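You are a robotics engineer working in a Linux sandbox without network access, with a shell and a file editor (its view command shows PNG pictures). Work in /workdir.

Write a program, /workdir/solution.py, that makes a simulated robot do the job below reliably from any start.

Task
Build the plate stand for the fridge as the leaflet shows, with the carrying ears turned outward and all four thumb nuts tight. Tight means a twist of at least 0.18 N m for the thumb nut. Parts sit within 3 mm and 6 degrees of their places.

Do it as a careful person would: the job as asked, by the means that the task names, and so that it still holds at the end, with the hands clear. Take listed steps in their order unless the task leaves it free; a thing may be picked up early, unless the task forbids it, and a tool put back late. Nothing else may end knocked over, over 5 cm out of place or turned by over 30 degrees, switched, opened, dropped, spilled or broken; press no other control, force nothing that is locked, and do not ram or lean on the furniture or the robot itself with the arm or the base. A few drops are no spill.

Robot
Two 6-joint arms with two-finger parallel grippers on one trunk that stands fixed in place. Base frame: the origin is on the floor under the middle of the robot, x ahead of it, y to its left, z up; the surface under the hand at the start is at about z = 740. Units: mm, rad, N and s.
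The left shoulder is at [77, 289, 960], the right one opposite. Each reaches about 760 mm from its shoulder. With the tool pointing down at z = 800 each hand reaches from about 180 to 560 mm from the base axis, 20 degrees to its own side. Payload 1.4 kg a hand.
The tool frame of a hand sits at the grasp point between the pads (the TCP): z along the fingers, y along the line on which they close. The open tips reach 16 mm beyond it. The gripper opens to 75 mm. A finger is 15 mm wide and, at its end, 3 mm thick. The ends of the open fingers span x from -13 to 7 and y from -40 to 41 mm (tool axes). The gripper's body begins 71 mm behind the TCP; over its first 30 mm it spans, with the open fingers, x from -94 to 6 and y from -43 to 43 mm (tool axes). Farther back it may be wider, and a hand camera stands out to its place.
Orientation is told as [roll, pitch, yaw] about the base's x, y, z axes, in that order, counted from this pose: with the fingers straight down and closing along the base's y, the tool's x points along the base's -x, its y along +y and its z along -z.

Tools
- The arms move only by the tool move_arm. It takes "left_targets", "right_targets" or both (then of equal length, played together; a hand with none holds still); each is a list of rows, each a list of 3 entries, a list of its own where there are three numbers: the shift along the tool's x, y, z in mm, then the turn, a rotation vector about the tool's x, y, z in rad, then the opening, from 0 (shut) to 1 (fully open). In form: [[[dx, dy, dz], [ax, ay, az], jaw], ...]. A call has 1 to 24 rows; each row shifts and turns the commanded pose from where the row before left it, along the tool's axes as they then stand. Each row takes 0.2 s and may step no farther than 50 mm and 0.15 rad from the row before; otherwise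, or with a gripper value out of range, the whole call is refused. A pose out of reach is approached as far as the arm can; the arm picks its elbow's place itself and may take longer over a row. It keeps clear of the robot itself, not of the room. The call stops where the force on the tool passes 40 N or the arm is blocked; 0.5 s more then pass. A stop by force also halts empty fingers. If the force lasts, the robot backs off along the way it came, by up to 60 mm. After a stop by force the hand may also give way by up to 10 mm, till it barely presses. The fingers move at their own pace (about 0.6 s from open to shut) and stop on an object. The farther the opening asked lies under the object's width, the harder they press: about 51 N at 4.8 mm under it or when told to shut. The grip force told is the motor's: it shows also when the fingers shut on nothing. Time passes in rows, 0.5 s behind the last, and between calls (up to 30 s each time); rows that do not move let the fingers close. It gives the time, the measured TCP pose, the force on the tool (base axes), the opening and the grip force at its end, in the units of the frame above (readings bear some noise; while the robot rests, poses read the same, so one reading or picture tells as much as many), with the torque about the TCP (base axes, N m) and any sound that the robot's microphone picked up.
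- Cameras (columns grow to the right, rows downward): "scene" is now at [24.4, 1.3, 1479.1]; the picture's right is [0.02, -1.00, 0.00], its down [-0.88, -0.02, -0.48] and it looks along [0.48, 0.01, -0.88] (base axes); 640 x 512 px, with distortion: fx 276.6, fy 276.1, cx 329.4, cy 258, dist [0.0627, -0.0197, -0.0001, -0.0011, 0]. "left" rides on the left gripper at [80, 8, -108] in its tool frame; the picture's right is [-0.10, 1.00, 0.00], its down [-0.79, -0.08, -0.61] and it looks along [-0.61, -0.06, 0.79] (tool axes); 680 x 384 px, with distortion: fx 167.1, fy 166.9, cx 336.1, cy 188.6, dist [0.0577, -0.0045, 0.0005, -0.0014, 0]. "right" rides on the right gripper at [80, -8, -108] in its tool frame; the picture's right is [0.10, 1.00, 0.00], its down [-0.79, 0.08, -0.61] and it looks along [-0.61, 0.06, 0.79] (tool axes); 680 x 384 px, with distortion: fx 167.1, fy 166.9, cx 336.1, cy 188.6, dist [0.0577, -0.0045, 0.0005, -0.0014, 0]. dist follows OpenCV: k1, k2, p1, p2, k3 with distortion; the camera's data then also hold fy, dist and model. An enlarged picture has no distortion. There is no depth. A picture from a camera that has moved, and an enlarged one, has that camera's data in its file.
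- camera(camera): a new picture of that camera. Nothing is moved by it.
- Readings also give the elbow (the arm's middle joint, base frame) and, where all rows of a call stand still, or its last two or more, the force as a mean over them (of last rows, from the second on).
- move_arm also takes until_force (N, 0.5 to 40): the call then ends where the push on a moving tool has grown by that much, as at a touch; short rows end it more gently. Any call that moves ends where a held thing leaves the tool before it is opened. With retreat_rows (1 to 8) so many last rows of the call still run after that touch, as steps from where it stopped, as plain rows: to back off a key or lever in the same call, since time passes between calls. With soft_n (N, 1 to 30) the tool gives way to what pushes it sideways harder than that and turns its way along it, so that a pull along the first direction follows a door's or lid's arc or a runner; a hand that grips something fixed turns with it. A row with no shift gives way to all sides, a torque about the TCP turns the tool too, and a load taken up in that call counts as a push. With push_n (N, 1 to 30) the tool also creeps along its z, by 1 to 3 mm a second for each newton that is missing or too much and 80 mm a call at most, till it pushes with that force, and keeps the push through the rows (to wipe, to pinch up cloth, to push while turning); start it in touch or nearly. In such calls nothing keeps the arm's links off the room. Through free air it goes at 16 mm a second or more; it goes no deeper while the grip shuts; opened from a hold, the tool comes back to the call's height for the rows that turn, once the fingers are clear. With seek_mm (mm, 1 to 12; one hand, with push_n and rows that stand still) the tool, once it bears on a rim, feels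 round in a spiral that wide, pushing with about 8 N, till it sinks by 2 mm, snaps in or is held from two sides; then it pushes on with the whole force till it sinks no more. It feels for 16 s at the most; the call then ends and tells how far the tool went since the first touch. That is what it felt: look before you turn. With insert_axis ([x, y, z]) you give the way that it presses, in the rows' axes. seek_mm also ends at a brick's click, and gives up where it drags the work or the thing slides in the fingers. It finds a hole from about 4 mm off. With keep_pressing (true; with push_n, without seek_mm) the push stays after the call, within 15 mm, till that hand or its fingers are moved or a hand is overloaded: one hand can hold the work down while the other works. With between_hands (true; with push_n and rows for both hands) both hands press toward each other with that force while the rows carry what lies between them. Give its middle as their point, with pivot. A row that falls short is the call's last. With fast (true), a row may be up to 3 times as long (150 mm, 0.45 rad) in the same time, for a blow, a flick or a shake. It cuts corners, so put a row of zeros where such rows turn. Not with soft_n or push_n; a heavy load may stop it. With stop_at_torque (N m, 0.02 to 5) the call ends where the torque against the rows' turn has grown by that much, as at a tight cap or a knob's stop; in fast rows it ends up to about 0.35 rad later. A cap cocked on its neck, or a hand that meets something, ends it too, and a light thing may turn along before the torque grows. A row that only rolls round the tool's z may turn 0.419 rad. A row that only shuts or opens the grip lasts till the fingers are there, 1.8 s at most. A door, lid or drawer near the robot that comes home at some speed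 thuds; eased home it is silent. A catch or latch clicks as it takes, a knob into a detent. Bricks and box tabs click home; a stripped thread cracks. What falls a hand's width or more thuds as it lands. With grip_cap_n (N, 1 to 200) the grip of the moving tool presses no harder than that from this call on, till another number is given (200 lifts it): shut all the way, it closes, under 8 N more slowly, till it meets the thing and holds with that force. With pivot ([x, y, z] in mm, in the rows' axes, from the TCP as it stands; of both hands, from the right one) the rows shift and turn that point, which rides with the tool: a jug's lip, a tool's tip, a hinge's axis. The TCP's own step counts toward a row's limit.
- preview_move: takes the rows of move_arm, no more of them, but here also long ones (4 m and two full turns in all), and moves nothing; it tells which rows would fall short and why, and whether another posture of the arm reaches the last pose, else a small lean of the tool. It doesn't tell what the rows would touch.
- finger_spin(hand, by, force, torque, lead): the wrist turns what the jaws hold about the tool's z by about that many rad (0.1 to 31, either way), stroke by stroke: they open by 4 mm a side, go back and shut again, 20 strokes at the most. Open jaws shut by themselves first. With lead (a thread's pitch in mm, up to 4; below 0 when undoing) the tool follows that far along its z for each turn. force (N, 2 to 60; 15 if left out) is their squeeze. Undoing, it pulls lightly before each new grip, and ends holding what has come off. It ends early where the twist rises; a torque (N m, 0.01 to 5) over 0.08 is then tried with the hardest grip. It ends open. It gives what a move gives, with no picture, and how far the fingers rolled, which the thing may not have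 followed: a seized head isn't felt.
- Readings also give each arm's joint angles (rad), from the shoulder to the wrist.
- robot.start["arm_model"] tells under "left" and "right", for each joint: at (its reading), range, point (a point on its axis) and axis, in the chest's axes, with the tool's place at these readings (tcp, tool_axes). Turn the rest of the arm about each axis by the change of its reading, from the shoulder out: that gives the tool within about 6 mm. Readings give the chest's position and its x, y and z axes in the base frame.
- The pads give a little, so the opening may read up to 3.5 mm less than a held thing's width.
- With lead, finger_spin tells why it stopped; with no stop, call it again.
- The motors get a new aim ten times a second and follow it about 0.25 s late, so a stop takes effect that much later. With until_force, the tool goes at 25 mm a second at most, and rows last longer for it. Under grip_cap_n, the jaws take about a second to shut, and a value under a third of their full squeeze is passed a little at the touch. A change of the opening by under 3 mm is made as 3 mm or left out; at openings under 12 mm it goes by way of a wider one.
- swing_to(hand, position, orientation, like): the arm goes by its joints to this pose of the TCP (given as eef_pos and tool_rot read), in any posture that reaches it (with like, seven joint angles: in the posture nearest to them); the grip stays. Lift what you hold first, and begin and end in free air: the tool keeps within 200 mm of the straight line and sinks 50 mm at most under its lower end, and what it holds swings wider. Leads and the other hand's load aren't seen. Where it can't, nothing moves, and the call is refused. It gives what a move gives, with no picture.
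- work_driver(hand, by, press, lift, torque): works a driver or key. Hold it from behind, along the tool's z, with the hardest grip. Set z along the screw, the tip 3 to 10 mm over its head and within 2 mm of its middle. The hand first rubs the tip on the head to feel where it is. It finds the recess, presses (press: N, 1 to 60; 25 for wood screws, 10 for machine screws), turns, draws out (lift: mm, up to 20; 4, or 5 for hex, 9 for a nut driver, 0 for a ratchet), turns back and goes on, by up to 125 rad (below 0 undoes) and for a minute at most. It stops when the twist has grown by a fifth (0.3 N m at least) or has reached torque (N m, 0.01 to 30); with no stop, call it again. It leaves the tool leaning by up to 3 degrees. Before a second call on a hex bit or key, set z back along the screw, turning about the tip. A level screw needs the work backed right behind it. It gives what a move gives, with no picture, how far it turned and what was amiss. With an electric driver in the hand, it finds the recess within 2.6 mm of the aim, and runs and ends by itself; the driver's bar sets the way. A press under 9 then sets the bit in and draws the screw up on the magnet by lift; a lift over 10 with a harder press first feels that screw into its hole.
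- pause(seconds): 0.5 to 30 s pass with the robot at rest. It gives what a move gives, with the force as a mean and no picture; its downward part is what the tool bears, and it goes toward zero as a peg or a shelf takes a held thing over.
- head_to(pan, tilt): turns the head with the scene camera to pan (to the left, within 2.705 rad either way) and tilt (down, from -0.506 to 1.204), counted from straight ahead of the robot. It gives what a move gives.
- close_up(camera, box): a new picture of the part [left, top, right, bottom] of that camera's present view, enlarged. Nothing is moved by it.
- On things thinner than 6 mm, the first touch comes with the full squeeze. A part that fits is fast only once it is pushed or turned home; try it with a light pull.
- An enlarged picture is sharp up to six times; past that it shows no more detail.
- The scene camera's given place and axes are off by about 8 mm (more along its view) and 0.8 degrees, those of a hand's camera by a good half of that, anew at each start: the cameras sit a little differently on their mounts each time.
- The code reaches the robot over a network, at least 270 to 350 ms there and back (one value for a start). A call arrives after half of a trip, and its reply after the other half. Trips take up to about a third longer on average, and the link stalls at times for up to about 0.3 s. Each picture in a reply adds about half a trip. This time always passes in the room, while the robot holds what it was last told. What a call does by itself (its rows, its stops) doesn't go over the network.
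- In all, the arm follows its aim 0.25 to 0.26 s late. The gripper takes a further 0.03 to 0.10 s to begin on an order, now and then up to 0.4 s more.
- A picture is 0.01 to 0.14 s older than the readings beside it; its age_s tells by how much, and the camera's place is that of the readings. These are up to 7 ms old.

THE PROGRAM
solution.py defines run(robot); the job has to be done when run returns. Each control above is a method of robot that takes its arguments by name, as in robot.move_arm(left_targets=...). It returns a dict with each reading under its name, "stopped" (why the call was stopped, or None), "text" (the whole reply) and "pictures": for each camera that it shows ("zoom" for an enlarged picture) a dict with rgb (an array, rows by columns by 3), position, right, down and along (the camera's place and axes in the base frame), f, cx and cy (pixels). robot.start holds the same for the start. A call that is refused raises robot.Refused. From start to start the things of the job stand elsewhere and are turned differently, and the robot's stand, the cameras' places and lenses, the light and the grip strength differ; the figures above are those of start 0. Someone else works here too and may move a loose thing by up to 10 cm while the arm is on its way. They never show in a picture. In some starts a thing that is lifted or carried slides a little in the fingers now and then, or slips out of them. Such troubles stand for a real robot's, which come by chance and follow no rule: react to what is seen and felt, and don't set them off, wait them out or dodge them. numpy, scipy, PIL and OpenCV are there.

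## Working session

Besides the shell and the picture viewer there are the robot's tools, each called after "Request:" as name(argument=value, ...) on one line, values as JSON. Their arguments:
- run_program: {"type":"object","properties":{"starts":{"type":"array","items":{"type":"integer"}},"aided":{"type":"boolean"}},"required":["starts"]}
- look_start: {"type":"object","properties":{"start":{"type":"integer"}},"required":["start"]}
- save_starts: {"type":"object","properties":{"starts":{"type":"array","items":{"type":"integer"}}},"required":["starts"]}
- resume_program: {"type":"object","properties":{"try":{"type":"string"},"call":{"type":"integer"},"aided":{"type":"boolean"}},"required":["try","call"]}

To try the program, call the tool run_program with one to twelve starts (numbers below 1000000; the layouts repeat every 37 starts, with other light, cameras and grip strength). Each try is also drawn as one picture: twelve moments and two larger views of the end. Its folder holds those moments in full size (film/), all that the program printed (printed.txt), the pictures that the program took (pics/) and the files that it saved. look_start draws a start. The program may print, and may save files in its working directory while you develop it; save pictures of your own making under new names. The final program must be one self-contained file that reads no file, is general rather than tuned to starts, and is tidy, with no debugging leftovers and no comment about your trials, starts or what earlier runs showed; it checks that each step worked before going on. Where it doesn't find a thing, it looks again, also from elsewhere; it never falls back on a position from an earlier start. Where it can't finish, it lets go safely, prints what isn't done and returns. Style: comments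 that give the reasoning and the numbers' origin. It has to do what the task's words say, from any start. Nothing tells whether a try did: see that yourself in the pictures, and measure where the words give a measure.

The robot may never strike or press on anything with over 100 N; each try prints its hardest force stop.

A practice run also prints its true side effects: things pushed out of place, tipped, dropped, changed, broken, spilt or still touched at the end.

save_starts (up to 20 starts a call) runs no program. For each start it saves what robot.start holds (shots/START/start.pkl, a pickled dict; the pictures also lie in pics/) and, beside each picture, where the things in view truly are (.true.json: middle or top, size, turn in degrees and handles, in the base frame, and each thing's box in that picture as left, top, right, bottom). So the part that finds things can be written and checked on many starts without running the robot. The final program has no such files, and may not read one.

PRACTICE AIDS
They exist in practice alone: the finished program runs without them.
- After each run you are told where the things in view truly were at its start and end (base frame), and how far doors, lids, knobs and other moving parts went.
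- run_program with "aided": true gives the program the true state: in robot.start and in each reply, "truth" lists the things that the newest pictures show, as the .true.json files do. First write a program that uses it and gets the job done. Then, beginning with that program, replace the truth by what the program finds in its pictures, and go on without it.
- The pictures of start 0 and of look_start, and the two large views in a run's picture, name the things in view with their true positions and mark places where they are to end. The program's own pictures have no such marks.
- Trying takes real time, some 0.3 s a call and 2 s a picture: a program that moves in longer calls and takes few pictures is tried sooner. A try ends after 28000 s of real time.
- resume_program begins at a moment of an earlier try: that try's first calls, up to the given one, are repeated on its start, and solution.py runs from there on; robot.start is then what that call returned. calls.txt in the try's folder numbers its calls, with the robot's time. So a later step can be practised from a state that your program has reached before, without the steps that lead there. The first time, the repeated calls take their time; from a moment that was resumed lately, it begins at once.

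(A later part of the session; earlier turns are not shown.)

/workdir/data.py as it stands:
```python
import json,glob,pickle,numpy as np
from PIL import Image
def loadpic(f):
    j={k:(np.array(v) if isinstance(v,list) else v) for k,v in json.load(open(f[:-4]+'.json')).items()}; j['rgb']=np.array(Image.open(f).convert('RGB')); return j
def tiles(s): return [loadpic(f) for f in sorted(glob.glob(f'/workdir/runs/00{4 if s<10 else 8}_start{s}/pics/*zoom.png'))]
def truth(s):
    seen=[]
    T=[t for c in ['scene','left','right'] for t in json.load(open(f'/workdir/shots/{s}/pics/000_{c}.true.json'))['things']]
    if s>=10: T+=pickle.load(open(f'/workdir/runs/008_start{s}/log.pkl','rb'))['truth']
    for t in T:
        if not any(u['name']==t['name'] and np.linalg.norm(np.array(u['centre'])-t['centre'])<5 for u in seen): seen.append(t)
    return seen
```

```bash
cd /workdir && cat t_flow.py dev.py; cat p/50_calibration.py
```

```text
# the planner alone, with an ideal robot and ideal eyes
exec(open('/workdir/t_plan.py').read().split("if __name__")[0])
class IdealRig(Rig):
    def __init__(s):
        st=pickle.load(open('shots/0/start.pkl','rb')); s.state=dict(st); s.lenses=st['pictures']; s.rows=0
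        s.cal=Calibration({side: inv(read_pose(st, side)) @ frame_of(st['pictures'][side]) for side in SIDES}, None)
        s.arms=[Arm(s,side) for side in SIDES]
    def setq(s,arm,q):
        T=forward(arm.sign,q); s.state[arm.side+'_eef_pos']=T[:3,3]; s.state[arm.side+'_tool_rot']=Rotation.from_matrix((T@DOWN)[:3,:3]).as_euler('xyz'); s.state[arm.side+'_joint angles']=np.insert(q,2,0); arm.aim=q
    def follow(s,paths,free=0,**k):
        for arm,p in paths.items():
            assert np.isfinite(p).all(); s.setq(arm,p[-1]); s.rows+=len(p)+5
    def get_in_step(s,arm): pass
    def set_jaws(s,o,**k):
        for arm,v in o.items(): arm.jaw=v; s.state[arm.side+'_opening']=max(v,8)
    def call(s,*a,**k): return {'text':'twist'}
class IdealJob(Job):
    def __init__(s,n):
        s.rig=IdealRig(); s.cal,s.arms=s.rig.cal,s.rig.arms; B,s.parts,s.chart=load(n); s.cal.move_stand(B); s.seated=[]; s.ghosts=[]; s.searched=[]; s.txt=''
    def survey(s):
        for a in s.arms: s.park(a)
    def see_stand(s,arm,view=None): return s.cal.stand()
    def is_seated(s,arm,kind,Y): return True
    def look_closer(s,t): s.txt+=' look'
    def hunt(s): return False
    def home(s,arm,count,X):
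        if count==1: s.txt+="[%.1f,%.1f]"%stroke(arm,X,np.arange(-3.2,3.21,.1))
        return count>1
    def see_part(s,*a): pass
    def see_hold(s,*a): pass
    def check_hold(s,*a): pass
    def calibrate(s,arm): s.txt+=' vp%d'%len(viewpoints(s.room(),arm,put(s.cal.stand(),(0,0,80)),340)[0])
    def pick(s,arm,part,onward):
        X=part.X; super().pick(arm,part,onward); s.txt+=' %s%s%d'%(part.kind.name[:2],arm.side[0].upper(),np.degrees(tilt_of(arm.hold@DOWN)))+('l' if angle_between(arm.grip.pose,arm.grip.held)>.01 else '')+('x%d'%put(arm.hold,(0,0,9))[0] if part.kind is BAR else '')
    def put_down(s,*a): super().put_down(*a); s.txt+='>(%d,%d,%d)'%tuple(s.parts[-1].X[:3,3])
    def seat(s,arm,plan): super().seat(arm,plan); s.txt+='v%d'%plan['drop'] if plan['drop'] else ''
for n in map(int,sys.argv[1:]):
    j=IdealJob(n); t0=time.time(); j.begin()
    for a in j.arms: j.calibrate(a)
    for kind,places in STEPS:
        places=list(places)
        for _ in range(12):
            places=j.open_places(kind,places)
            if not places: break
            try: j.advance(kind,places)
            except Trouble as t:
                j.txt+=f' !!{t} {[(p.centre.round(),int(np.degrees(tilt_of(p.X)))) for p in j.parts if p.kind is kind]}'.replace('array',''); j.seated+=[(kind,Y) for Y in places]; j.parts=[p for p in j.parts if p.kind is not kind or kind is BAR]
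                for a in j.arms: a.part=None; a.jaw=30; j.rig.setq(a,a.solve(park_pose(a)))
                break
    print(n,'t%d rows%d'%(time.time()-t0,j.rig.rows),j.txt,flush=True)
import glob,time,pickle,sys
for _f in sorted(glob.glob('/workdir/p/[1-9]*.py')): exec(compile(open(_f).read(),_f,'exec'))
from data import *
np.set_printoptions(precision=2,suppress=True,linewidth=170)
def draw(v,things,im=None,col=(0,255,0),others=(),k=1):
    if im is None: im=cv2.resize(v.rgb,None,fx=k,fy=k,interpolation=cv2.INTER_CUBIC)[...,::-1].copy()
    for u in v.outline(things,others,gap=3)[1]: cv2.circle(im,tuple(np.round((u+.5)*k-.5).astype(int)),0 if k==1 else 1,col,-1)
    return im
def grid(ims,cols,f,scale=1):
    h=max(i.shape[0] for i in ims);w=max(i.shape[1] for i in ims); M=np.zeros((h*((len(ims)+cols-1)//cols),w*cols,3),np.uint8)
    for n,i in enumerate(ims): M[n//cols*h:n//cols*h+i.shape[0],n%cols*w:n%cols*w+i.shape[1]]=i
    cv2.imwrite(f,M if scale==1 else cv2.resize(M,None,fx=scale,fy=scale,interpolation=cv2.INTER_AREA))
def frames(run,pat):
    """(call, picture file, line) for logged lines"""
    calls=[l.split() for l in open(f'runs/{run}/calls.txt')]; shots=[int(c[0]) for c in calls if c[-1]=='close_up']
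    files=dict(zip(shots,sorted(glob.glob(f'runs/{run}/pics/*zoom.png'))))
    for l in open(f'runs/{run}/log.txt'):
        m=re.match(r'\[(\d+) t\d+\]\s*'+pat,l)
        if m: yield int(m[1]),files[int(m[1])],l
KINDS={k.name:k for k in [STAND,*KIT]}
class U(pickle.Unpickler):
    def persistent_load(s,i): return None if i=='robot' else globals()[i[6:]] if i.startswith('class ') else KINDS[i]
    def find_class(s,m,n): return globals()[n] if 'run_path' in m else super().find_class(m,n)
def loadjob(f): return U(open(f,'rb')).load()
def dumped(run,*names):
    files=sorted(glob.glob(f'runs/{run}/pics/*zoom.png')); f=open(f'runs/{run}/frames.pkl','rb')
    while True:
        try: d=pickle.load(f)
        except EOFError: return
        if d['name'] in names: d['file']=files[d['pic']-1]; d['things']=[(KINDS[k],X) for k,X in d['things']]; yield d
import json
def loadpic(f):
    d=json.load(open(f[:-4]+'.json')); d['rgb']=cv2.imread(f)[...,::-1].copy(); return d
def viewof(d,white=np.zeros(3),screens=()): return View(loadpic(d['file']),d['camera'],white,screens)
# ------------------------------------------------------------------------------- calibration

class Calibration:
    """A Kalman filter for what the readings get wrong, and for where the stand is.

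    The world is the frame in which the table is level at TABLE. Each picture of the stand ties
    one camera to it; the fingertips tie a hand's camera to its tool.
    """

    ARM = {"left": 0, "right": 18}  # each has 6 numbers for its foot, its joints and its camera's mount
    SCENE, STAND = slice(36, 42), slice(42, 45)
    # Spreads: as given for the cameras; the wrist's last joints are off by the most, 2 to 6 degrees.
    SPREAD = 2 * ([4] * 3 + [0.003] * 3 + [0.012, 0.012, 0.012, 0.03, 0.05, 0.05] + [4] * 3 + [0.008] * 3) \
        + [8] * 3 + [0.014] * 3 + [0] * 3
    PLAY = 0.002  # of a joint, unseen by its motor (rad)

    def __init__(self, mounts, head):
        self.mounts, self.head = mounts, head
        self.x, self.P = np.zeros(45), np.diag(np.square(self.SPREAD))

    def part(self, side, k, x=None):
        start = self.ARM[side] + 6 * k
        return (self.x if x is None else x)[start:start + 6]

    def foot(self, side, x=None):
        shoulder = shift(60, 300 * SIDES[side], 960)
        return shoulder @ twist(self.part(side, 0, x)) @ inv(shoulder)

    def tool(self, side, q, x=None):
        return self.foot(side, x) @ forward(SIDES[side], q + self.part(side, 1, x))

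    def camera(self, name, q=None, x=None):
        if name == "scene":
            return self.head @ twist((self.x if x is None else x)[self.SCENE])
        return self.tool(name, q, x) @ self.mounts[name] @ twist(self.part(name, 2, x))

    def stand(self, x=None):
        x, y, yaw = (self.x if x is None else x)[self.STAND]
        return shift(x, y, TABLE) @ turn(2, yaw)

    def move_stand(self, X, mm=200.0):
        """The stand is now thought to be at X, give or take so many mm."""
        self.x[self.STAND] = X[0, 3], X[1, 3], yaw_of(X)
        self.P[self.STAND, self.STAND] += np.diag(np.square([mm, mm, mm / 130]))

    def update(self, residual, noise, side=None):
        """Moves the estimate so that residual(x) gets small, unless that is unlikely (over 6 sigma)."""
        x = self.x
        for _ in range(2):
            r = residual(x)
            J = np.column_stack([(residual(x + 1e-5 * e) - r) / 1e-5 for e in np.eye(len(x))])
            joints = self.part(side, 1, J.T).T * self.PLAY if side else np.zeros((len(r), 1))
            S = J @ self.P @ J.T + noise + joints @ joints.T
            gain, miss = self.P @ J.T @ np.linalg.inv(S), r + J @ (self.x - x)
            x = self.x - gain @ miss
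        if miss @ np.linalg.solve(S, miss) > 36:
            return False
        self.x, self.P = x, self.P - gain @ S @ gain.T
        return True

    def saw_stand(self, name, q, camera, fit):
        """Takes in a fit of the stand that was made with the camera thought to be at `camera`."""
        def residual(x):
            return untwist(inv(fit.frame) @ camera @ inv(self.camera(name, q, x)) @ self.stand(x) @ inv(fit.X) @ fit.frame)

        # Neighbouring edge points share their errors, so a fit is worth about a fifth of what it claims.
        noise = np.linalg.inv(0.2 * fit.info + np.diag([1e-4] * 3 + [1] * 3)) + np.diag(np.square([0.3] * 3 + [0.001] * 3))
        if name == "scene":
            return self.update(residual, noise)
        start = self.ARM[name] + 6
        self.P[start:start + 6, start:start + 6] += np.eye(6) * 0.0005 ** 2  # the errors drift with the posture
        return self.update(residual, noise, name)

    def saw_fingertips(self, side, pictures, opening):
        """Finds the two open fingertips in pictures of the same box. They are dark in all of them."""
        view = View(pictures[0], self.mounts[side] @ twist(self.part(side, 2)), np.zeros(3))
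        light = cv2.GaussianBlur(np.max([p["rgb"].mean(2) / p["rgb"].mean() for p in pictures], axis=0), (0, 0), 0.7)
        grid = np.dstack(np.meshgrid(*map(np.arange, view.size)))
        for y in (1, -1):
            tip = np.array([5.2, y * (opening / 2 + 1), 14.7])  # the rounded corner that the camera sees
            apex, root = view.pixels([tip, (-6, y * (opening / 2 + 4), -20)])
            window = norm(grid - apex, axis=2) < 12 * view.scale(tip)
            dark = window & (light < np.mean(np.percentile(light[window], [8, 70])))
            _, labels, stats, _ = cv2.connectedComponentsWithStats(np.uint8(dark))
            finger = grid[labels == 1 + stats[1:, 4].argmax()]
            ahead = finger @ unit(apex - root)
            seen = (finger[ahead > ahead.max() - 1.5].mean(0) + unit(apex - root) - view.c) / view.f

            def residual(x):
                local = put(inv(self.mounts[side] @ twist(self.part(side, 2, x))), tip)
                return local[:2] / local[2] - seen

            self.update(residual, np.eye(2) * 0.003 ** 2)


def find_stand_again(view, seated, X, others=()):
    """The stand near pose X, where either the camera is turned from where it is read, or the stand has been shifted."""
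    group = [(STAND.body, np.eye(4)), *seated]
    eye, middle = view.camera, put(X, (0, 0, BOARD_TOP))

    def refined(start, widths, sigma=(30, 30, 20, 0.06, 0.06, 0.1)):
        return view.fit(group, start, sigma, others=others, widths=(*widths, 6, 4, 3, 2, 2))

    def with_camera_turned(roll):
        rolled = eye @ turn(2, roll) @ inv(eye)
        score, step = view.slide([(body, rolled @ X @ Y) for body, Y in group], int(min(0.16 * view.f, 150)))
        was, now = (unit(np.r_[view.pixels(put(rolled, middle)) + s - view.c, view.f]) for s in (0, step))
        return score, eye @ twist(np.r_[0, 0, 0, np.cross(was, now)]) @ inv(eye) @ rolled @ X

    fit = refined(X, (10,), (8, 8, 8, 0.03, 0.03, 0.03))
    if fit.good < SEEN:
        starts = [start for _, start in sorted(map(with_camera_turned, np.arange(-0.12, 0.13, 0.03)), key=lambda t: -t[0])[:3]]
        starts.append(view.match(STAND, [X @ turn(2, yaw) for yaw in (0, 0.05, -0.05, 0.1, -0.1)], 60, LEVEL, others, seated).X)
        fit = max([fit] + [refined(start, widths) for start in starts for widths in ((8,), (16, 12, 10, 8))], key=lambda f: f.good)
    if fit.good < SEEN:
        # If the camera is shifted and turned at once, the board may fit while the rods' tops lie far off.
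        tilts = [turn(2, a) @ turn(0, 0.08) @ turn(2, -a) for a in around(8)]
        fit = max([fit] + [refined(start @ tilt, (10, 8)) for start in (fit.X, starts[0], starts[-1]) for tilt in tilts], key=lambda f: f.good)
    return fit
```

```bash
cd /workdir && ls runs; for r in runs/015_*; do echo == $r; grep -E "STROKE|TIGHT|TROUBLE|END" $r/log.txt | sed -E 's/ +/ /g' | cut -c1-170 | head -32; done
```

```text
002_start1
003_start0
004_start0
004_start1
004_start2
004_start3
004_start4
004_start5
004_start6
004_start7
004_start8
004_start9
005_start0
005_start37
005_start9
006_start0
006_start111
006_start37
006_start74
007_start148
007_start185
007_start222
007_start259
008_start10
008_start11
008_start12
008_start13
008_start14
008_start15
008_start16
008_start17
008_start18
008_start19
008_start296
009_start0
009_start10
009_start3
009_start5
010_start3
010_start40
011_start3
011_start40
012_start0
012_start10
012_start3
012_start5
013_start0
013_start1
013_start3
013_start5
014_start11
014_start14
014_start17
014_start7
015_start11
015_start17
015_start3
015_start7
== runs/015_start11
[57 t158] TROUBLE in see_part the thumb nut isn't where it was [0.43 0.5 0.17 0.37 0.32 0.29]
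[110 t258] TROUBLE in seat the thumb nut doesn't go on [0.97 0.97 0.97 0.97 0.26 0.97]
[173 t385] TROUBLE in seat the thumb nut doesn't go on [0.97 0.97 0.97 0.97 0.97 0.97]
[190 t424] TROUBLE in straight a move was stopped: stopped in row 3 (left hand): the held thing left the tool; the commanded pose is now the measured one [0.91]
[191 t424] END cpu 90 80 pics
== runs/015_start17
[19 t60] TROUBLE in see_stand the base isn't where it was [0.34 0.36 0.33 0.25 0.36 0.36]
[19 t60] END cpu 19 8 pics
== runs/015_start3
[69 t172] TEXT STROKE 0 nut [-119.44 47.35 189.63] tq 0.03 F [0.4 0.8 1.8] lag6 0.009 q6 1.28 grip 12.4 26.3
[72 t182] TEXT STROKE 1 nut [-119.31 47.37 189.03] tq 0.07 F [ 0.9 -0.2 2.9] lag6 0.012 q6 1.28 grip 10.5 25.7
[75 t192] TEXT STROKE 2 nut [-118.56 48.22 187.74] tq 0.06 F [ 0. -1.1 0.8] lag6 0.007 q6 1.29 grip 11.2 26.0
[78 t201] TEXT STROKE 3 nut [-118.65 48.24 187.65] tq 0.04 F [ 1.2 -0.2 1.7] lag6 0.017 q6 1.28 grip 12.9 26.3
[81 t212] TEXT STROKE 4 nut [-119.1 47.69 187. ] tq 0.04 F [ 2.9 -0.4 1.4] lag6 0.015 q6 1.28 grip 10.3 25.7
[84 t221] TEXT STROKE 5 nut [-119.51 47.73 185.89] tq 0.01 F [ 1.1 -0.8 0.7] lag6 0.008 q6 1.29 grip 11.3 26.0
[87 t231] TEXT STROKE 6 nut [-119.03 47.9 185.62] tq 0.01 F [ 2.7 -0.5 1.5] lag6 0.009 q6 1.28 grip 11.1 26.3
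[90 t241] TEXT STROKE 7 nut [-119.69 48.08 184.95] tq 0.07 F [1.6 0.2 1.1] lag6 0.013 q6 1.28 grip 10.0 25.5
[93 t250] TEXT STROKE 8 nut [-119.84 47.23 183.4 ] tq 0.00 F [1.4 0.6 1.5] lag6 0.014 q6 1.28 grip 12.6 26.0
[96 t260] TEXT STROKE 9 nut [-119.37 48.15 184.07] tq 0.06 F [3.1 0.3 2.3] lag6 0.014 q6 1.28 grip 11.4 26.3
[99 t270] TEXT STROKE 10 nut [-118.93 48.34 183.72] tq 0.06 F [ 2.6 -1.3 3.7] lag6 0.010 q6 1.28 grip 10.5 25.7
[102 t280] TEXT STROKE 11 nut [-119.33 47.65 181.7 ] tq 0.05 F [3.1 0.2 2. ] lag6 0.016 q6 1.28 grip 11.4 26.0
[105 t290] TEXT STROKE 12 nut [-119. 48.18 182.43] tq 0.04 F [ 2.6 -0.3 2.1] lag6 0.007 q6 1.29 grip 12.8 26.3
[108 t300] TEXT STROKE 13 nut [-120.24 47.58 181.71] tq 0.05 F [1.2 1.9 0.4] lag6 0.015 q6 1.28 grip 8.0 26.3
[111 t310] TEXT STROKE 14 nut [-119.73 48.48 182.24] tq 0.10 F [2.8 2.7 0.9] lag6 0.015 q6 1.28 grip 9.1 26.3
[113 t319] TROUBLE in screw a move was stopped: stopped in row 11 (right hand): the held thing left the tool; the commanded pose is now the measured one [0.97 0.97 0.97 0
[166 t415] TROUBLE in seat the thumb nut doesn't go on [0.87 0.87 0.87 0.87 0.31 0.39]
[191 t472] END cpu 82 78 pics
== runs/015_start7
[54 t173] TROUBLE in pick the thumb nut can't be taken as it lies [0. 0.95]
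[60 t196] TROUBLE in pick the thumb nut can't be taken as it lies [0.96 0.26 0.45 0.46 0.38 0.38]
[66 t220] TROUBLE in pick the thumb nut can't be taken as it lies [0.39 0.89 0.59 0.5 0.5 ]
[72 t244] TROUBLE in pick the thumb nut can't be taken as it lies [0.34 0.45 0.4 0.36 0.34]
[80 t276] TROUBLE in pick the thumb nut can't be taken as it lies [0. 0.97]
[90 t310] TROUBLE in pick the thumb nut looks different from each side [0.87]
[90 t310] END cpu 133 44 pics
```

```bash
cd /workdir && cat p/30_vision.py
```

```text
# ------------------------------------------------------------------------------------ vision

def log_colours(rgb):
    """Per pixel: log red/green, log green/blue, log brightness. Light only shifts these."""
    L = np.log(cv2.GaussianBlur(rgb.astype(np.float32), (0, 0), 1.0) + 4)
    return np.dstack([L[..., 0] - L[..., 1], L[..., 1] - L[..., 2], L.mean(2)])


def table_colour(rgb):
    """The colour of the table, the largest orange thing in view; it serves as white balance."""
    F = log_colours(rgb)
    return np.median(F[(F[..., 0] > 0.12) & (F[..., 1] > 0.18)], axis=0)


def ramp(value, zero, one):
    return np.clip((value - zero) / (one - zero), 0, 1).astype(np.float32)


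def frame_of(picture):
    u, _, v = np.linalg.svd(np.column_stack([picture[k] for k in ("right", "down", "along")]))
    T = shift(*picture["position"])
    T[:3, :3] = u @ v
    return T


def mosaic(tiles):
    """One picture from enlarged ones of the same camera, all of the same scale, left to right."""
    corners = np.round([(tiles[0]["cx"] - t["cx"], tiles[0]["cy"] - t["cy"]) for t in tiles])
    whole = dict(tiles[0], rgb=np.zeros((len(tiles[0]["rgb"]), int(corners[-1, 0]) + tiles[-1]["rgb"].shape[1], 3), np.uint8))
    for tile, (x, _) in zip(tiles, corners):
        k = whole["f"] / tile["f"]
        M = np.array([[k, 0, whole["cx"] - k * tile["cx"]], [0, k, whole["cy"] - k * tile["cy"]]])
        moved = cv2.warpAffine(tile["rgb"], M, whole["rgb"].shape[1::-1], flags=cv2.INTER_CUBIC, borderMode=cv2.BORDER_REPLICATE)
        whole["rgb"][:, int(x) + 8 * (x > 0):] = moved[:, int(x) + 8 * (x > 0):]
    return whole


class Fit:
    """A fitted pose X, the share of its outline that lies on edges, and what the picture says
    about it: `info` is the inverse covariance of a small twist of `frame`."""

    def __init__(self, X, pixels=np.empty((0, 2)), on_edge=np.empty(0), info=None, frame=None):
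        self.X, self.pixels, self.on_edge, self.info, self.frame = X, pixels, on_edge, info, frame
        self.count, self.good, self.colour = len(pixels), on_edge.sum() / max(len(pixels), 1), 0.0

    @property
    def explained(self):
        """The length of outline on edges less that off them, in cells of 8 pixels, so that no edge counts twice."""
        on, off = (len(np.unique(self.pixels[which] // 8, axis=0)) for which in (self.on_edge > 0.3, self.on_edge <= 0.3))
        return on - off


class View:
    """An undistorted picture with the camera's pose, and all that is measured in it."""

    # Brightness and two colour differences: pine on the table differs in colour only.
    MIX = np.array([[0.33, 0.34, 0.33], [1.6, -1.6, 0], [0.6, 0.6, -1.2]], np.float32)

    def __init__(self, picture, camera, white, screens=()):
        self.rgb, self.camera, self.screens = picture["rgb"], camera, list(screens)
        self.f, self.c = picture["f"], np.array([picture["cx"], picture["cy"]])
        self.size = np.array(self.rgb.shape[1::-1])
        # The root evens out edge strength between light and dark things.
        soft = cv2.GaussianBlur(self.rgb.astype(np.float32), (0, 0), 0.8)
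        self.image = 20 * np.sqrt(soft + 8) @ self.MIX.T
        self.slopes = [cv2.Sobel(self.image, -1, d, 1 - d, scale=1 / 8) for d in (1, 0)]
        self.noise = max(1.0, np.median(norm(np.dstack(self.slopes)[::4, ::4], axis=2)))
        self.free = np.ones(self.rgb.shape[:2], np.float32)
        for body, X in self.screens:
            self.free[self.silhouette(body, X, 2)] = 0
        self.colours = self.classify(white)
        self.strength = None

    def classify(self, white):
        """How much each pixel looks like each material (0 to 1). The limits lie half way
        between the materials' measured colours, counted from that of the table."""
        red, yellow, light = np.moveaxis(log_colours(self.rgb) - white, 2, 0)
        wood = ramp(red, -0.14, -0.08) * ramp(yellow, -0.18, -0.10) * ramp(red, 0.2, 0.12)
        if wood.mean() > 0.05:
            light = light - np.clip(np.median(light[wood > 0.5]), -0.3, 0.3)
        green = ramp(red, -0.40, -0.52)
        grey = ramp(yellow, -0.12, -0.20) * (1 - green)
        # Steel is only 0.1 warmer than the mats, so it is counted from the coldest large grey thing in view.
        warmth = cv2.GaussianBlur(red + yellow, (0, 0), 1.5)
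        cold = warmth[(grey * self.free > 0.9) & (light < 0) & (light > -1.3)]
        mat = np.clip(np.percentile(cold, 25), -0.7, -0.55) if len(cold) > 0.03 * grey.size else -0.62
        maps = dict(wood=wood, green=green, grey=grey, pine=wood * ramp(yellow, 0.03, 0.10),
                    steel=grey * ramp(warmth - mat, 0.035, 0.065),
                    white=grey * ramp(light, -0.12, 0.15), black=ramp(light, -0.7, -1.0) * (1 - green))
        return {name: m * self.free for name, m in maps.items()}

    def move(self, change):
        """Takes the camera, and the hand that it rides on, to be elsewhere."""
        self.camera, self.screens = change @ self.camera, [(body, change @ X) for body, X in self.screens]

    def pixels(self, points):
        local = put(inv(self.camera), points)
        return self.c + self.f * local[..., :2] / np.maximum(local[..., 2:], 1.0)

    def ground(self, pixels, height):
        """Where the rays through the pixels meet the level plane at that height."""
        rays = np.insert((np.asarray(pixels) - self.c) / self.f, 2, 1, axis=-1) @ self.camera[:3, :3].T
        return self.camera[:3, 3] + rays * (height - self.camera[2, 3]) / np.minimum(rays[..., 2:], -1e-3)

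    def scale(self, point):
        """Pixels per mm at a point."""
        return self.f / max(put(inv(self.camera), point)[2], 20.0)

    def inside(self, pixels, rim=4):
        return ((pixels >= rim) & (pixels < self.size - 1 - rim)).all(-1)

    def read(self, image, pixels):
        u = np.clip(np.round(pixels), 0, self.size - 1).astype(int)
        return image[u[..., 1], u[..., 0]]

    def silhouette(self, body, X, grow=0):
        mask = np.zeros(self.rgb.shape[:2], np.uint8)
        for solid in body:
            u = np.clip(self.pixels(put(X, solid.corners)), -5000, 5000)
            if body is RING.body:
                for rim in np.split(u, 2):
                    cv2.polylines(mask, [np.int32(rim)], True, 1, 1 + int(16 * self.scale(X[:3, 3])))
            else:
                cv2.fillConvexPoly(mask, cv2.convexHull(np.int32(np.round(u))), 1)
        return cv2.dilate(mask, np.ones((2 * grow + 1,) * 2)) > 0

    def hidden(self, points, things, grow):
        return hidden(self.camera[:3, 3], points, things, grow)

    def overlapping(self, things, point, radius):
        """The things that come within `radius` mm of the line of sight to a point."""
        eye = self.camera[:3, 3]
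        return [(body, X) for body, X in things
                if any((norm(np.cross(put(X, s.corners.mean(0)) - eye, unit(point - eye)))
                        < radius + norm(np.ptp(s.corners, axis=0)) / 2) for s in body)]

    def outline(self, things, others=(), gap=5):
        """Visible edge points of things [(body, pose)], `gap` pixels apart: where they are, their
        pixels, and the edge's normals in the picture."""
        points, tangents = [], []
        for body, X in things:
            eye = put(inv(X), self.camera[:3, 3])
            step = gap / self.scale(put(X, body[0].corners.mean(0)))
            P, T = map(np.vstack, zip(*[e for solid in body for e in solid.edges(eye, step)]))
            points.append(put(X, P))
            tangents.append(T @ X[:3, :3].T)
        P, T = np.vstack(points), np.vstack(tangents)
        keep = self.inside(self.pixels(P))
        P, T = P[keep], T[keep]
        keep = ~self.hidden(P, things, -0.15) & ~self.hidden(P, [*self.screens, *others], 0.8)
        P, T = P[keep], T[keep]
        u = self.pixels(P)
        t = self.pixels(P + 0.01 * T) - u
        return P, u, t[:, ::-1] * [1, -1] / (norm(t, axis=1, keepdims=True) + 1e-12)

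    def seek(self, u, n, width):
        """The offset along each normal to the likeliest edge, and a weight for it."""
        steps = np.arange(-width - 2, width + 3)
        profile = 0
        for aside in (-2, 0, 2):
            grid = np.float32(u[:, None] + steps[:, None] * n[:, None] + aside * (n[:, ::-1] * [1, -1])[:, None])
            profile = profile + cv2.remap(self.image, grid, None, cv2.INTER_LINEAR, borderMode=cv2.BORDER_REPLICATE)
        slope = norm(profile[:, 2:] - profile[:, :-2], axis=2) / 6
        mid, steps = slope[:, 1:-1], steps[2:-2]
        peak = (mid >= slope[:, :-2]) & (mid > slope[:, 2:])
        j = (np.sqrt(mid) * peak * np.exp(-0.5 * (steps / (0.8 * width)) ** 2)).argmax(1)
        i = np.arange(len(u))
        a, b, c = slope[i, j], slope[i, j + 1], slope[i, j + 2]
        offset = steps[j] + peak[i, j] * 0.5 * (a - c) / np.minimum(a - 2 * b + c, -1e-6)
        return offset, peak[i, j] * ramp(b / self.noise, 0.7, 3)

    def fit(self, parts, X, sigma, prior=None, axes=np.eye(4), others=(), widths=(6, 4, 3, 2, 2)):
        """Moves X till the outline of the rigid group `parts` [(body, pose in X)] lies on edges.

        `sigma` is how far it is expected from `prior`: three shifts and three turns along `axes`.
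        """
        prior = X if prior is None else prior
        frame = axes.copy()
        frame[:3, 3] = put(prior @ parts[0][1], parts[0][0][0].corners.mean(0))
        stiff = np.diag(1 / np.square(sigma))
        for width in widths:
            P, u, n = self.outline([(body, X @ Y) for body, Y in parts], others)
            if len(P) < 12:
                return Fit(X)
            offset, weight = self.seek(u, n, width)
            Q = put(inv(self.camera), P)
            pull = self.f / Q[:, 2:] * np.column_stack([n, -(n * Q[:, :2] / Q[:, 2:]).sum(1)])
            pull = pull @ self.camera[:3, :3].T @ frame[:3, :3]
            J = np.hstack([pull, np.cross(put(inv(frame), P), pull)])
            gone, x = untwist(inv(frame) @ X @ inv(prior) @ frame), np.zeros(6)
            for noise in np.array([0.6, 0.45, 0.3]) * width:
                w = weight / (1 + ((offset - J @ x) / noise) ** 2) ** 2 / max(noise, 1) ** 2
                info = J.T @ (J * w[:, None])
                x = np.linalg.solve(info + stiff, J.T @ (w * offset) - stiff @ gone)
            X = frame @ twist(x) @ inv(frame) @ X
        near = max(0.8, 0.3 * self.scale(frame[:3, 3]))  # bevels move an edge by some 0.3 mm
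        return Fit(X, u, (abs(offset - J @ x) < near) * ramp(weight, 0.15, 0.55), info, frame)

    def paint(self, things, others=()):
        """Pixels that the things' spots fall on, by colour."""
        solids = [([solid], X) for body, X in things for solid in body]
        out = {}
        for i, ((solid,), X) in enumerate(solids):
            if solid.colour:
                P = put(X, solid.spots[::1 + len(solid.spots) // 40])
                rest = [s for j, s in enumerate(solids) if j != i and s[0][0].colour != solid.colour]
                u = self.pixels(P[~self.hidden(P, [*rest, *self.screens, *others], 1.5)])
                out.setdefault(solid.colour, []).extend(u[self.inside(u)])
        return {colour: np.array(u) for colour, u in out.items() if u}

    def coloured(self, things, others=()):
        """The share of the things' area that has the right colour, by the worst of their colours."""
        shares = [self.read(self.colours[c], u).mean() for c, u in self.paint(things, others).items() if len(u) > 2]
        return min(shares, default=0.0)

    def slide(self, things, reach, seed=None):
        """The shift in pixels, up to `reach`, at which outline and colours match best, and how well.

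        With a seed, only shifts count at which the things cover that pixel.
        """
        if self.strength is None:
            gx, gy = (cv2.GaussianBlur(g, (0, 0), 0.8) for g in self.slopes)
            M = np.array([norm(gx * np.cos(a) + gy * np.sin(a), axis=2) for a in around(16)[:8]])
            M = np.sqrt(np.minimum(M / 10, 1)) * self.free
            self.strength = [cv2.GaussianBlur(np.float32(m), (0, 0), 1.0) for m in (M - 0.7 * M.mean(0)).clip(0) * 2]

        def mean_crop(images, pixels):
            total = np.zeros((2 * reach + 1,) * 2, np.float32)
            for image, (x, y) in zip(images, (np.round(pixels).astype(int) - reach).tolist()):
                crop = image[max(y, 0):y + 2 * reach + 1, max(x, 0):x + 2 * reach + 1]
                total[max(-y, 0):max(-y, 0) + crop.shape[0], max(-x, 0):max(-x, 0) + crop.shape[1]] += crop
            return total / len(pixels)

        _, u, n = self.outline(things, gap=7)
        if len(u) < 12:
            return 0.0, np.zeros(2)
        bins = np.round(np.arctan2(n[:, 1], n[:, 0]) * 8 / np.pi).astype(int) % 8
        score = mean_crop([self.strength[k] for k in bins], u)
        if seed is not None:
            score += cv2.fillConvexPoly(np.zeros_like(score), cv2.convexHull(np.int32(np.round(seed - u)) + reach), 1) - 1
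        paint = self.paint(things)
        for colour, u in paint.items():
            score += 0.5 / len(paint) * mean_crop(itertools.repeat(self.colours[colour]), u)
        y, x = np.unravel_index(score.argmax(), score.shape)
        return score[y, x], np.array([x, y]) - reach

    def match(self, kind, guesses, reach, sigma, others=(), extra=(), seed=None):
        """The best fit of a resting part, from guesses that may be `reach` mm off sideways."""
        parts = [(kind.body, np.eye(4)), *extra]
        others = self.overlapping(others, kind.centre(guesses[0]), kind.size + reach)
        tried = []
        for X in guesses:
            centre = kind.centre(X)
            score, step = self.slide([(body, X @ Y) for body, Y in parts], int(min(reach * self.scale(centre), 150)), seed)
            tried.append((score, shift(*(self.ground(self.pixels(centre) + step, centre[2]) - centre)) @ X))
        # The larger the thing, the farther its ends lie off when its middle is right.
        widths = [w for w in (12, 10, 8, 6) if w < 0.13 * kind.size * self.scale(centre)] + [4, 3, 2, 2]
        fits = [self.fit(parts, X, sigma, others=others, widths=widths) for _, X in sorted(tried, key=lambda t: -t[0])[:4]]
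        for fit in fits:
            fit.colour = self.coloured([(body, fit.X @ Y) for body, Y in parts], others)
        return max(fits, key=lambda fit: fit.good + 0.5 * fit.colour)
```

```bash
cd /workdir && cat p/40_survey.py
```

```text
# ------------------------------------------------------------------------------------ survey

MAT = 8.0  # thickness of the kit's mats, and again the height of the rails on them
CARD, LEAN = 330.0, 0.15  # the leaflet's height at most, and how much it leans back at least
LEVEL = (20, 20, 10, 0.03, 0.03, 0.1)  # how far off the stand may seem to a camera that is a little off


def lying(kind, height, rocking):
    """How far a resting part may be from its guess: `height` mm up or down, its ends `rocking` mm more."""
    return 15, 15, height, rocking / kind.size, rocking / kind.size, 0.1


class Part:
    def __init__(self, kind, X, good=1.0):
        self.kind, self.X, self.good = kind, X, good
        self.close = False  # whether X comes from a hand's camera
        self.failed = []  # where the tool was in grips that came to nothing

    @property
    def centre(self):
        return self.kind.centre(self.X)

    @property
    def thing(self):
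        return self.kind.body, self.X

    def is_near(self, other):
        return self.kind is other.kind and norm(self.centre - other.centre) < 17


def morph(layer, operation, rows, columns):
    return cv2.morphologyEx(layer, operation, np.ones((rows, columns)))


def blobs(layer, rows, columns, least):
    """The groups of more than `least` cells, largest first, where gaps of so many cells don't part a group."""
    _, labels, stats, _ = cv2.connectedComponentsWithStats(morph(layer, cv2.MORPH_CLOSE, rows, columns))
    return [cv2.findNonZero(layer * (labels == k)) for k in 1 + np.argsort(-stats[1:, 4]) if stats[k, 4] > least]


class Chart:
    """The table from above in 5 mm cells: its extent, the mats on it, and where the leaflet stands."""

    def __init__(self, view, things):
        self.x, self.y = np.arange(150, 900, 5.0), np.arange(-800, 850, 5.0)
        grid = np.dstack(np.meshgrid(self.x, self.y, indexing="ij"))
        bare = np.uint8(~np.any([view.silhouette(body, X) for body, X in things], axis=0))

        def layer(image, height):
            u = view.pixels(np.insert(grid, 2, height, axis=2))
            return np.uint8(view.read(image, u) * view.inside(u) > 0.5)

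        wood = morph(layer(view.colours["wood"], TABLE), cv2.MORPH_OPEN, 3, 3)
        # Nothing hides the table over its whole depth, so a gap in the wood is its end.
        runs, _ = label(wood.sum(0) > 6)
        self.sides = self.y[(runs == np.bincount(runs, wood.sum(0)).argmax()) & (wood.sum(0) > 25)][[0, -1]]
        self.table = np.uint8(np.outer((self.x >= self.x[wood.sum(1) > 40][0]) & (self.x < 800),
                                       (self.y >= self.sides[0]) & (self.y <= self.sides[1])))
        inner = morph(self.table, cv2.MORPH_ERODE, 1, 9)
        # The leaflet is the one large white thing; the near edge of its outline is where it stands.
        white = layer(view.colours["white"] * bare, TABLE) & inner & (self.x > 500)[:, None]
        self.leaflet = None
        for cells in blobs(morph(white, cv2.MORPH_OPEN, 2, 7), 5, 15, 400)[:1]:
            card = cv2.fillConvexPoly(np.zeros_like(white), cv2.convexHull(cells), 1)
            near = np.where(card.any(0), self.x[card.argmax(0)], np.inf)
            foot = np.flatnonzero(near < np.median(near[np.isfinite(near)]) + 45)
            line = cv2.fitLine(np.float32(np.column_stack([self.y[foot], near[foot]])), cv2.DIST_FAIR, 3, 0.01, 0.01)[:, 0]
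            self.leaflet = np.array([(line[3] + (y - line[2]) * line[1] / line[0], y) for y in self.y[foot[[0, -1]]]])
            self.table &= 1 - morph(card, cv2.MORPH_DILATE, 3, 7)
        # The mats are the large blue-grey rectangles; parts on them cut them into strips.
        grey = layer(view.colours["grey"] * bare, TABLE + MAT) & self.table & inner
        self.mats = np.zeros_like(grey)
        for cells in blobs(morph(grey, cv2.MORPH_OPEN, 2, 7), 19, 7, 500):
            cv2.fillConvexPoly(self.mats, np.int32(np.round(cv2.boxPoints(cv2.minAreaRect(cells)))), 1)
        # Edges on the mats that are none of the things are rails and pegs.
        edges = np.float32(morph(bare, cv2.MORPH_ERODE, 9, 9) & (norm(np.dstack(view.slopes), axis=2) > 3 * view.noise))
        self.clutter = layer(2.5 * cv2.GaussianBlur(edges, (0, 0), 2), TABLE + 2 * MAT) & morph(self.mats, cv2.MORPH_ERODE, 5, 5)

    def read(self, layer, points):
        i, j = (np.round((points[..., k] - axis[0]) / 5).astype(int) for k, axis in enumerate((self.x, self.y)))
        return (layer[i.clip(0, len(self.x) - 1), j.clip(0, len(self.y) - 1)] > 0) & (i >= 0)

    def height(self, points):
        return TABLE + MAT * self.read(self.mats, points)


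def floor_under(chart, kind, X, stand):
    """The height on which a part's lowest point probably lies."""
    x, y, _ = put(inv(stand), kind.centre(X))
    if abs(x) < 135 and abs(y) < 75:
        return TABLE + (BOSS_TOP if np.hypot(x, y) < 50 else BOARD_TOP)
    core = balls(kind.body, X)
    on_mat = chart.read(chart.mats, core[core[:, 2] - core[:, 3] < kind.bottom(X) + 5]).mean()
    # Bars and ears are laid out on rails, though an ear may have slipped off them.
    return TABLE + ramp(on_mat, 0.1, 0.6) * MAT * {BAR: 2, EAR: 1.6}.get(kind, 1)


def seed_map(view, colour, scale):
    """High where a part of that colour may be."""
    if colour != "steel":
        return view.colours[colour].copy()
    # A steel nut differs little from the mat, but it has edges that run every way.
    gx, gy = ((g / view.noise).clip(-5, 5) for g in view.slopes)
    xx, xy, yy = (cv2.GaussianBlur((a * b).sum(2), (0, 0), 8 * scale) for a, b in ((gx, gx), (gx, gy), (gy, gy)))
    weaker = (xx + yy) / 2 - np.hypot((xx - yy) / 2, xy)
    # Its dark bore is filled in first, and then the thin seams along other things' edges are taken out.
    steel = morph(view.colours["steel"], cv2.MORPH_CLOSE, int(8 * scale), int(8 * scale))
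    steel = morph(steel, cv2.MORPH_OPEN, int(10 * scale), int(10 * scale))
    return ramp(np.sqrt(weaker.clip(0)), 1.0, 2.2) * cv2.GaussianBlur(steel, (0, 0), 5 * scale)


def merit(view, kind, fit):
    """How surely a fit is a real part (0 to 1)."""
    # From close by the outline says nearly all; and in the hand's shadow, white takes on the table's colour.
    benefit = 0.8 * ramp(view.scale(fit.X[:3, 3]), 1.8, 3)
    # An outline that is mostly hidden fits anywhere.
    share = fit.count / max(1, len(view.outline([(kind.body, fit.X)])[0]))
    good = fit.good * max(benefit, ramp(fit.colour, 0.4, 0.8)) * ramp(share, 0.1, 0.6)
    if kind is NUT and good:
        # Gloss on the table and light from pine on the mat look like steel too, but they go on beyond the outline.
        pixel = view.scale(fit.X[:3, 3])
        round_it = view.silhouette(kind.body, fit.X, int(7 * pixel)) & ~view.silhouette(kind.body, fit.X, int(3 * pixel))
        good = min(1.0, 1.15 * good) * ramp(view.colours["steel"][round_it].mean(), 0.55, 0.2)
    return float(good)


# The order of the search, the usual ways to lie first: the colour that gives a part away, over
# what radius it is averaged (mm), its least peak, and the kinds with the rests that may show so.
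SEEDS = (("green", 4, 0.5, ((RING, slice(None)), (BAR, slice(30)), (EAR, slice(36)), (EAR, slice(36, None)))),
         ("black", 5, 0.6, ((LONG, slice(1)), (LONG, slice(1, None)))),
         ("white", 4, 0.5, ((SHORT, slice(1)), (SHORT, slice(1, None)))),
         ("pine", 7, 0.3, ((BAR, slice(30, 60)), (BAR, slice(60, None)))),
         ("steel", 2, 0.3, ((NUT, slice(2)), (NUT, slice(2, None)))))
SURE, SEEN, LIKELY = 0.72, 0.62, 0.5  # shares of an outline that lie on edges


def search(view, chart, stand, known, wanted):
    """The loose parts in a view, other than the things already known; `wanted` counts them by kind."""
    open_ = chart.read(chart.table, view.ground(np.dstack(np.meshgrid(*map(np.arange, view.size))), TABLE))
    scale = view.scale(view.ground(view.size / 2, TABLE))
    margin, known, found = 1 + int(2 * scale), list(known), []
    # A part that has slipped may lie on the board, so of the stand only boss and rods are left out.
    for body, X in known:
        open_ &= ~view.silhouette(body[1:] if body is STAND.body else body, X, margin)
    board = view.silhouette(STAND.body[:1], stand, margin)

    def lacking(kind):
        return sum(p.kind is kind and p.good > SURE for p in found) < wanted.get(kind, 0)

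    for colour, radius, least, kinds in SEEDS:
        rest = seed_map(view, colour, scale) * (open_ & ~(board & (colour == "pine")))
        for _ in range(16):
            _, height, _, seed = cv2.minMaxLoc(cv2.GaussianBlur(rest, (0, 0), radius * scale))
            if height < least or not any(lacking(kind) for kind, _ in kinds):
                break
            best = None
            for kind, which in kinds:
                if lacking(kind) and (best is None or best.good < SURE):
                    guesses = [kind.resting(R, np.zeros(2), TABLE + (BOARD_TOP if board[seed[::-1]] else 6)) for R in kind.rests[which]]
                    guesses = [shift(*view.ground(seed, kind.centre(X)[2])[:2]) @ X for X in guesses]
                    fit = view.match(kind, guesses, 55 if colour == "green" and kind is BAR else kind.size,
                                     lying(kind, kind.size / 16, 2.5), known, seed=seed)
                    good = merit(view, kind, fit)
                    # A disc seen aslant also fits at the mirrored tilt, so a rarer way to lie has to fit clearly better.
                    needed = LIKELY if best is None else best.good + 0.12 * (best.kind is kind)
                    if view.silhouette(kind.body, fit.X, margin)[seed[::-1]] and good > needed:
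                        best = Part(kind, fit.X, good)
            if best and not any(best.is_near(part) for part in found):
                covered = view.silhouette(*best.thing, margin)
                open_ &= ~covered
                rest[covered] = 0
                # One view can't tell near from high: slide it along the ray onto what it lies on.
                lift = floor_under(chart, best.kind, best.X, stand) - best.kind.bottom(best.X)
                best.X = shift(*(view.ground(view.pixels(best.centre), best.centre[2] + lift) - best.centre)) @ best.X
                best.X = view.fit([(best.kind.body, np.eye(4))], best.X, lying(best.kind, 2, 4),
                                  others=view.overlapping(known, best.centre, best.kind.size), widths=(3, 2, 2)).X
                found.append(best)
                known.append(best.thing)
            cv2.circle(rest, seed, int(max(16, 4 * radius) * scale), 0, -1)
    found.sort(key=lambda p: -p.good)
    return [p for kind, count in wanted.items() for p in [p for p in found if p.kind is kind][:count]]


def find_again(view, part, others, thorough):
    """A part close to where it was seen, and how surely. If thorough, it may also lie in another way."""
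    kind, options = part.kind, [[part.X]]
    if thorough:
        options.append([kind.resting(R, part.centre, kind.bottom(part.X)) for R in kind.rests])
    best = part.X, 0.0
    for guesses in options:
        fit = view.match(kind, guesses, 16, lying(kind, 5, 4), others)
        best = max(best, (fit.X, merit(view, kind, fit)), key=lambda b: b[1])
        if best[1] > 0.8:
            break
    return best


def find_held(view, kind, tool, hold):
    """A part in the fingers. The pads leave it free to slide along them and to swivel about the closing line."""
    X, pads = tool @ inv(hold), tool @ shift(z=TIP - 7)
    sigma, scale = np.array([4, 0.7, 3, 0.015, 0.06, 0.015]), view.scale(pads[:3, 3])
    starts = [X]
    for pitch in (0, 0.07, -0.07, 0.2, -0.2):
        start = pads @ turn(1, pitch) @ inv(pads) @ X
        step = view.slide([(kind.body, start)], int(9 * scale))[1]
        starts.append(shift(*view.camera[:3, :2] @ step / scale) @ start)

    def worth(fit):
        # Seen end on, a sleeve's top alone fits at many tilts; but mostly a part stays as it was taken.
        moved = untwist(inv(pads) @ fit.X @ inv(X) @ pads)
        return fit.explained - 5 * np.log1p(np.square(moved / (5, 1, 5, 0.015, 0.015, 0.015))).sum()

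    return max((view.fit([(kind.body, np.eye(4))], start, sigma, X, tool, widths=(12, 9, 6, 4, 3, 2, 2)) for start in starts), key=worth)


def find_in_air(view, kind, X, others):
    """A part that the other hand holds out, near X."""
    scale = view.scale(kind.centre(X))
    step = view.slide([(kind.body, X)], int(min(14 * scale, 100)))[1]
    fits = [view.fit([(kind.body, np.eye(4))], start, (5, 5, 5, 0.04, 0.04, 0.04), X, others=others, widths=(14, 11, 8, 6, 4, 3, 2, 2))
            for start in (X, shift(*view.camera[:3, :2] @ step / scale) @ X)]
    return max(fits, key=lambda fit: fit.explained)


def find_stand(view, seated):
    """The stand, with the parts that are in it, anywhere in a view."""
    scale = view.scale(view.ground(view.size / 2, TABLE))
    peaks = cv2.GaussianBlur(view.colours["pine"], (0, 0), 50 * scale)
    best = None
    for _ in range(3):
        seed = cv2.minMaxLoc(peaks)[3]
        guesses = [shift(*view.ground(seed, TABLE + BOARD_TOP)[:2], TABLE) @ R for R in STAND.rests]
        if seated:
            guesses += [X @ turn(2, np.pi) for X in guesses]
        fit = view.match(STAND, guesses, 110, LEVEL, extra=seated)
        fit = view.fit([(STAND.body, np.eye(4)), *seated], fit.X, LEVEL, widths=(12, 10, 8, 6, 4, 3, 2, 2))
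        if best is None or fit.good > best.good:
            best = fit
        if best.good > SURE:
            break
        cv2.circle(peaks, seed, int(120 * scale), 0, -1)
    return best
```

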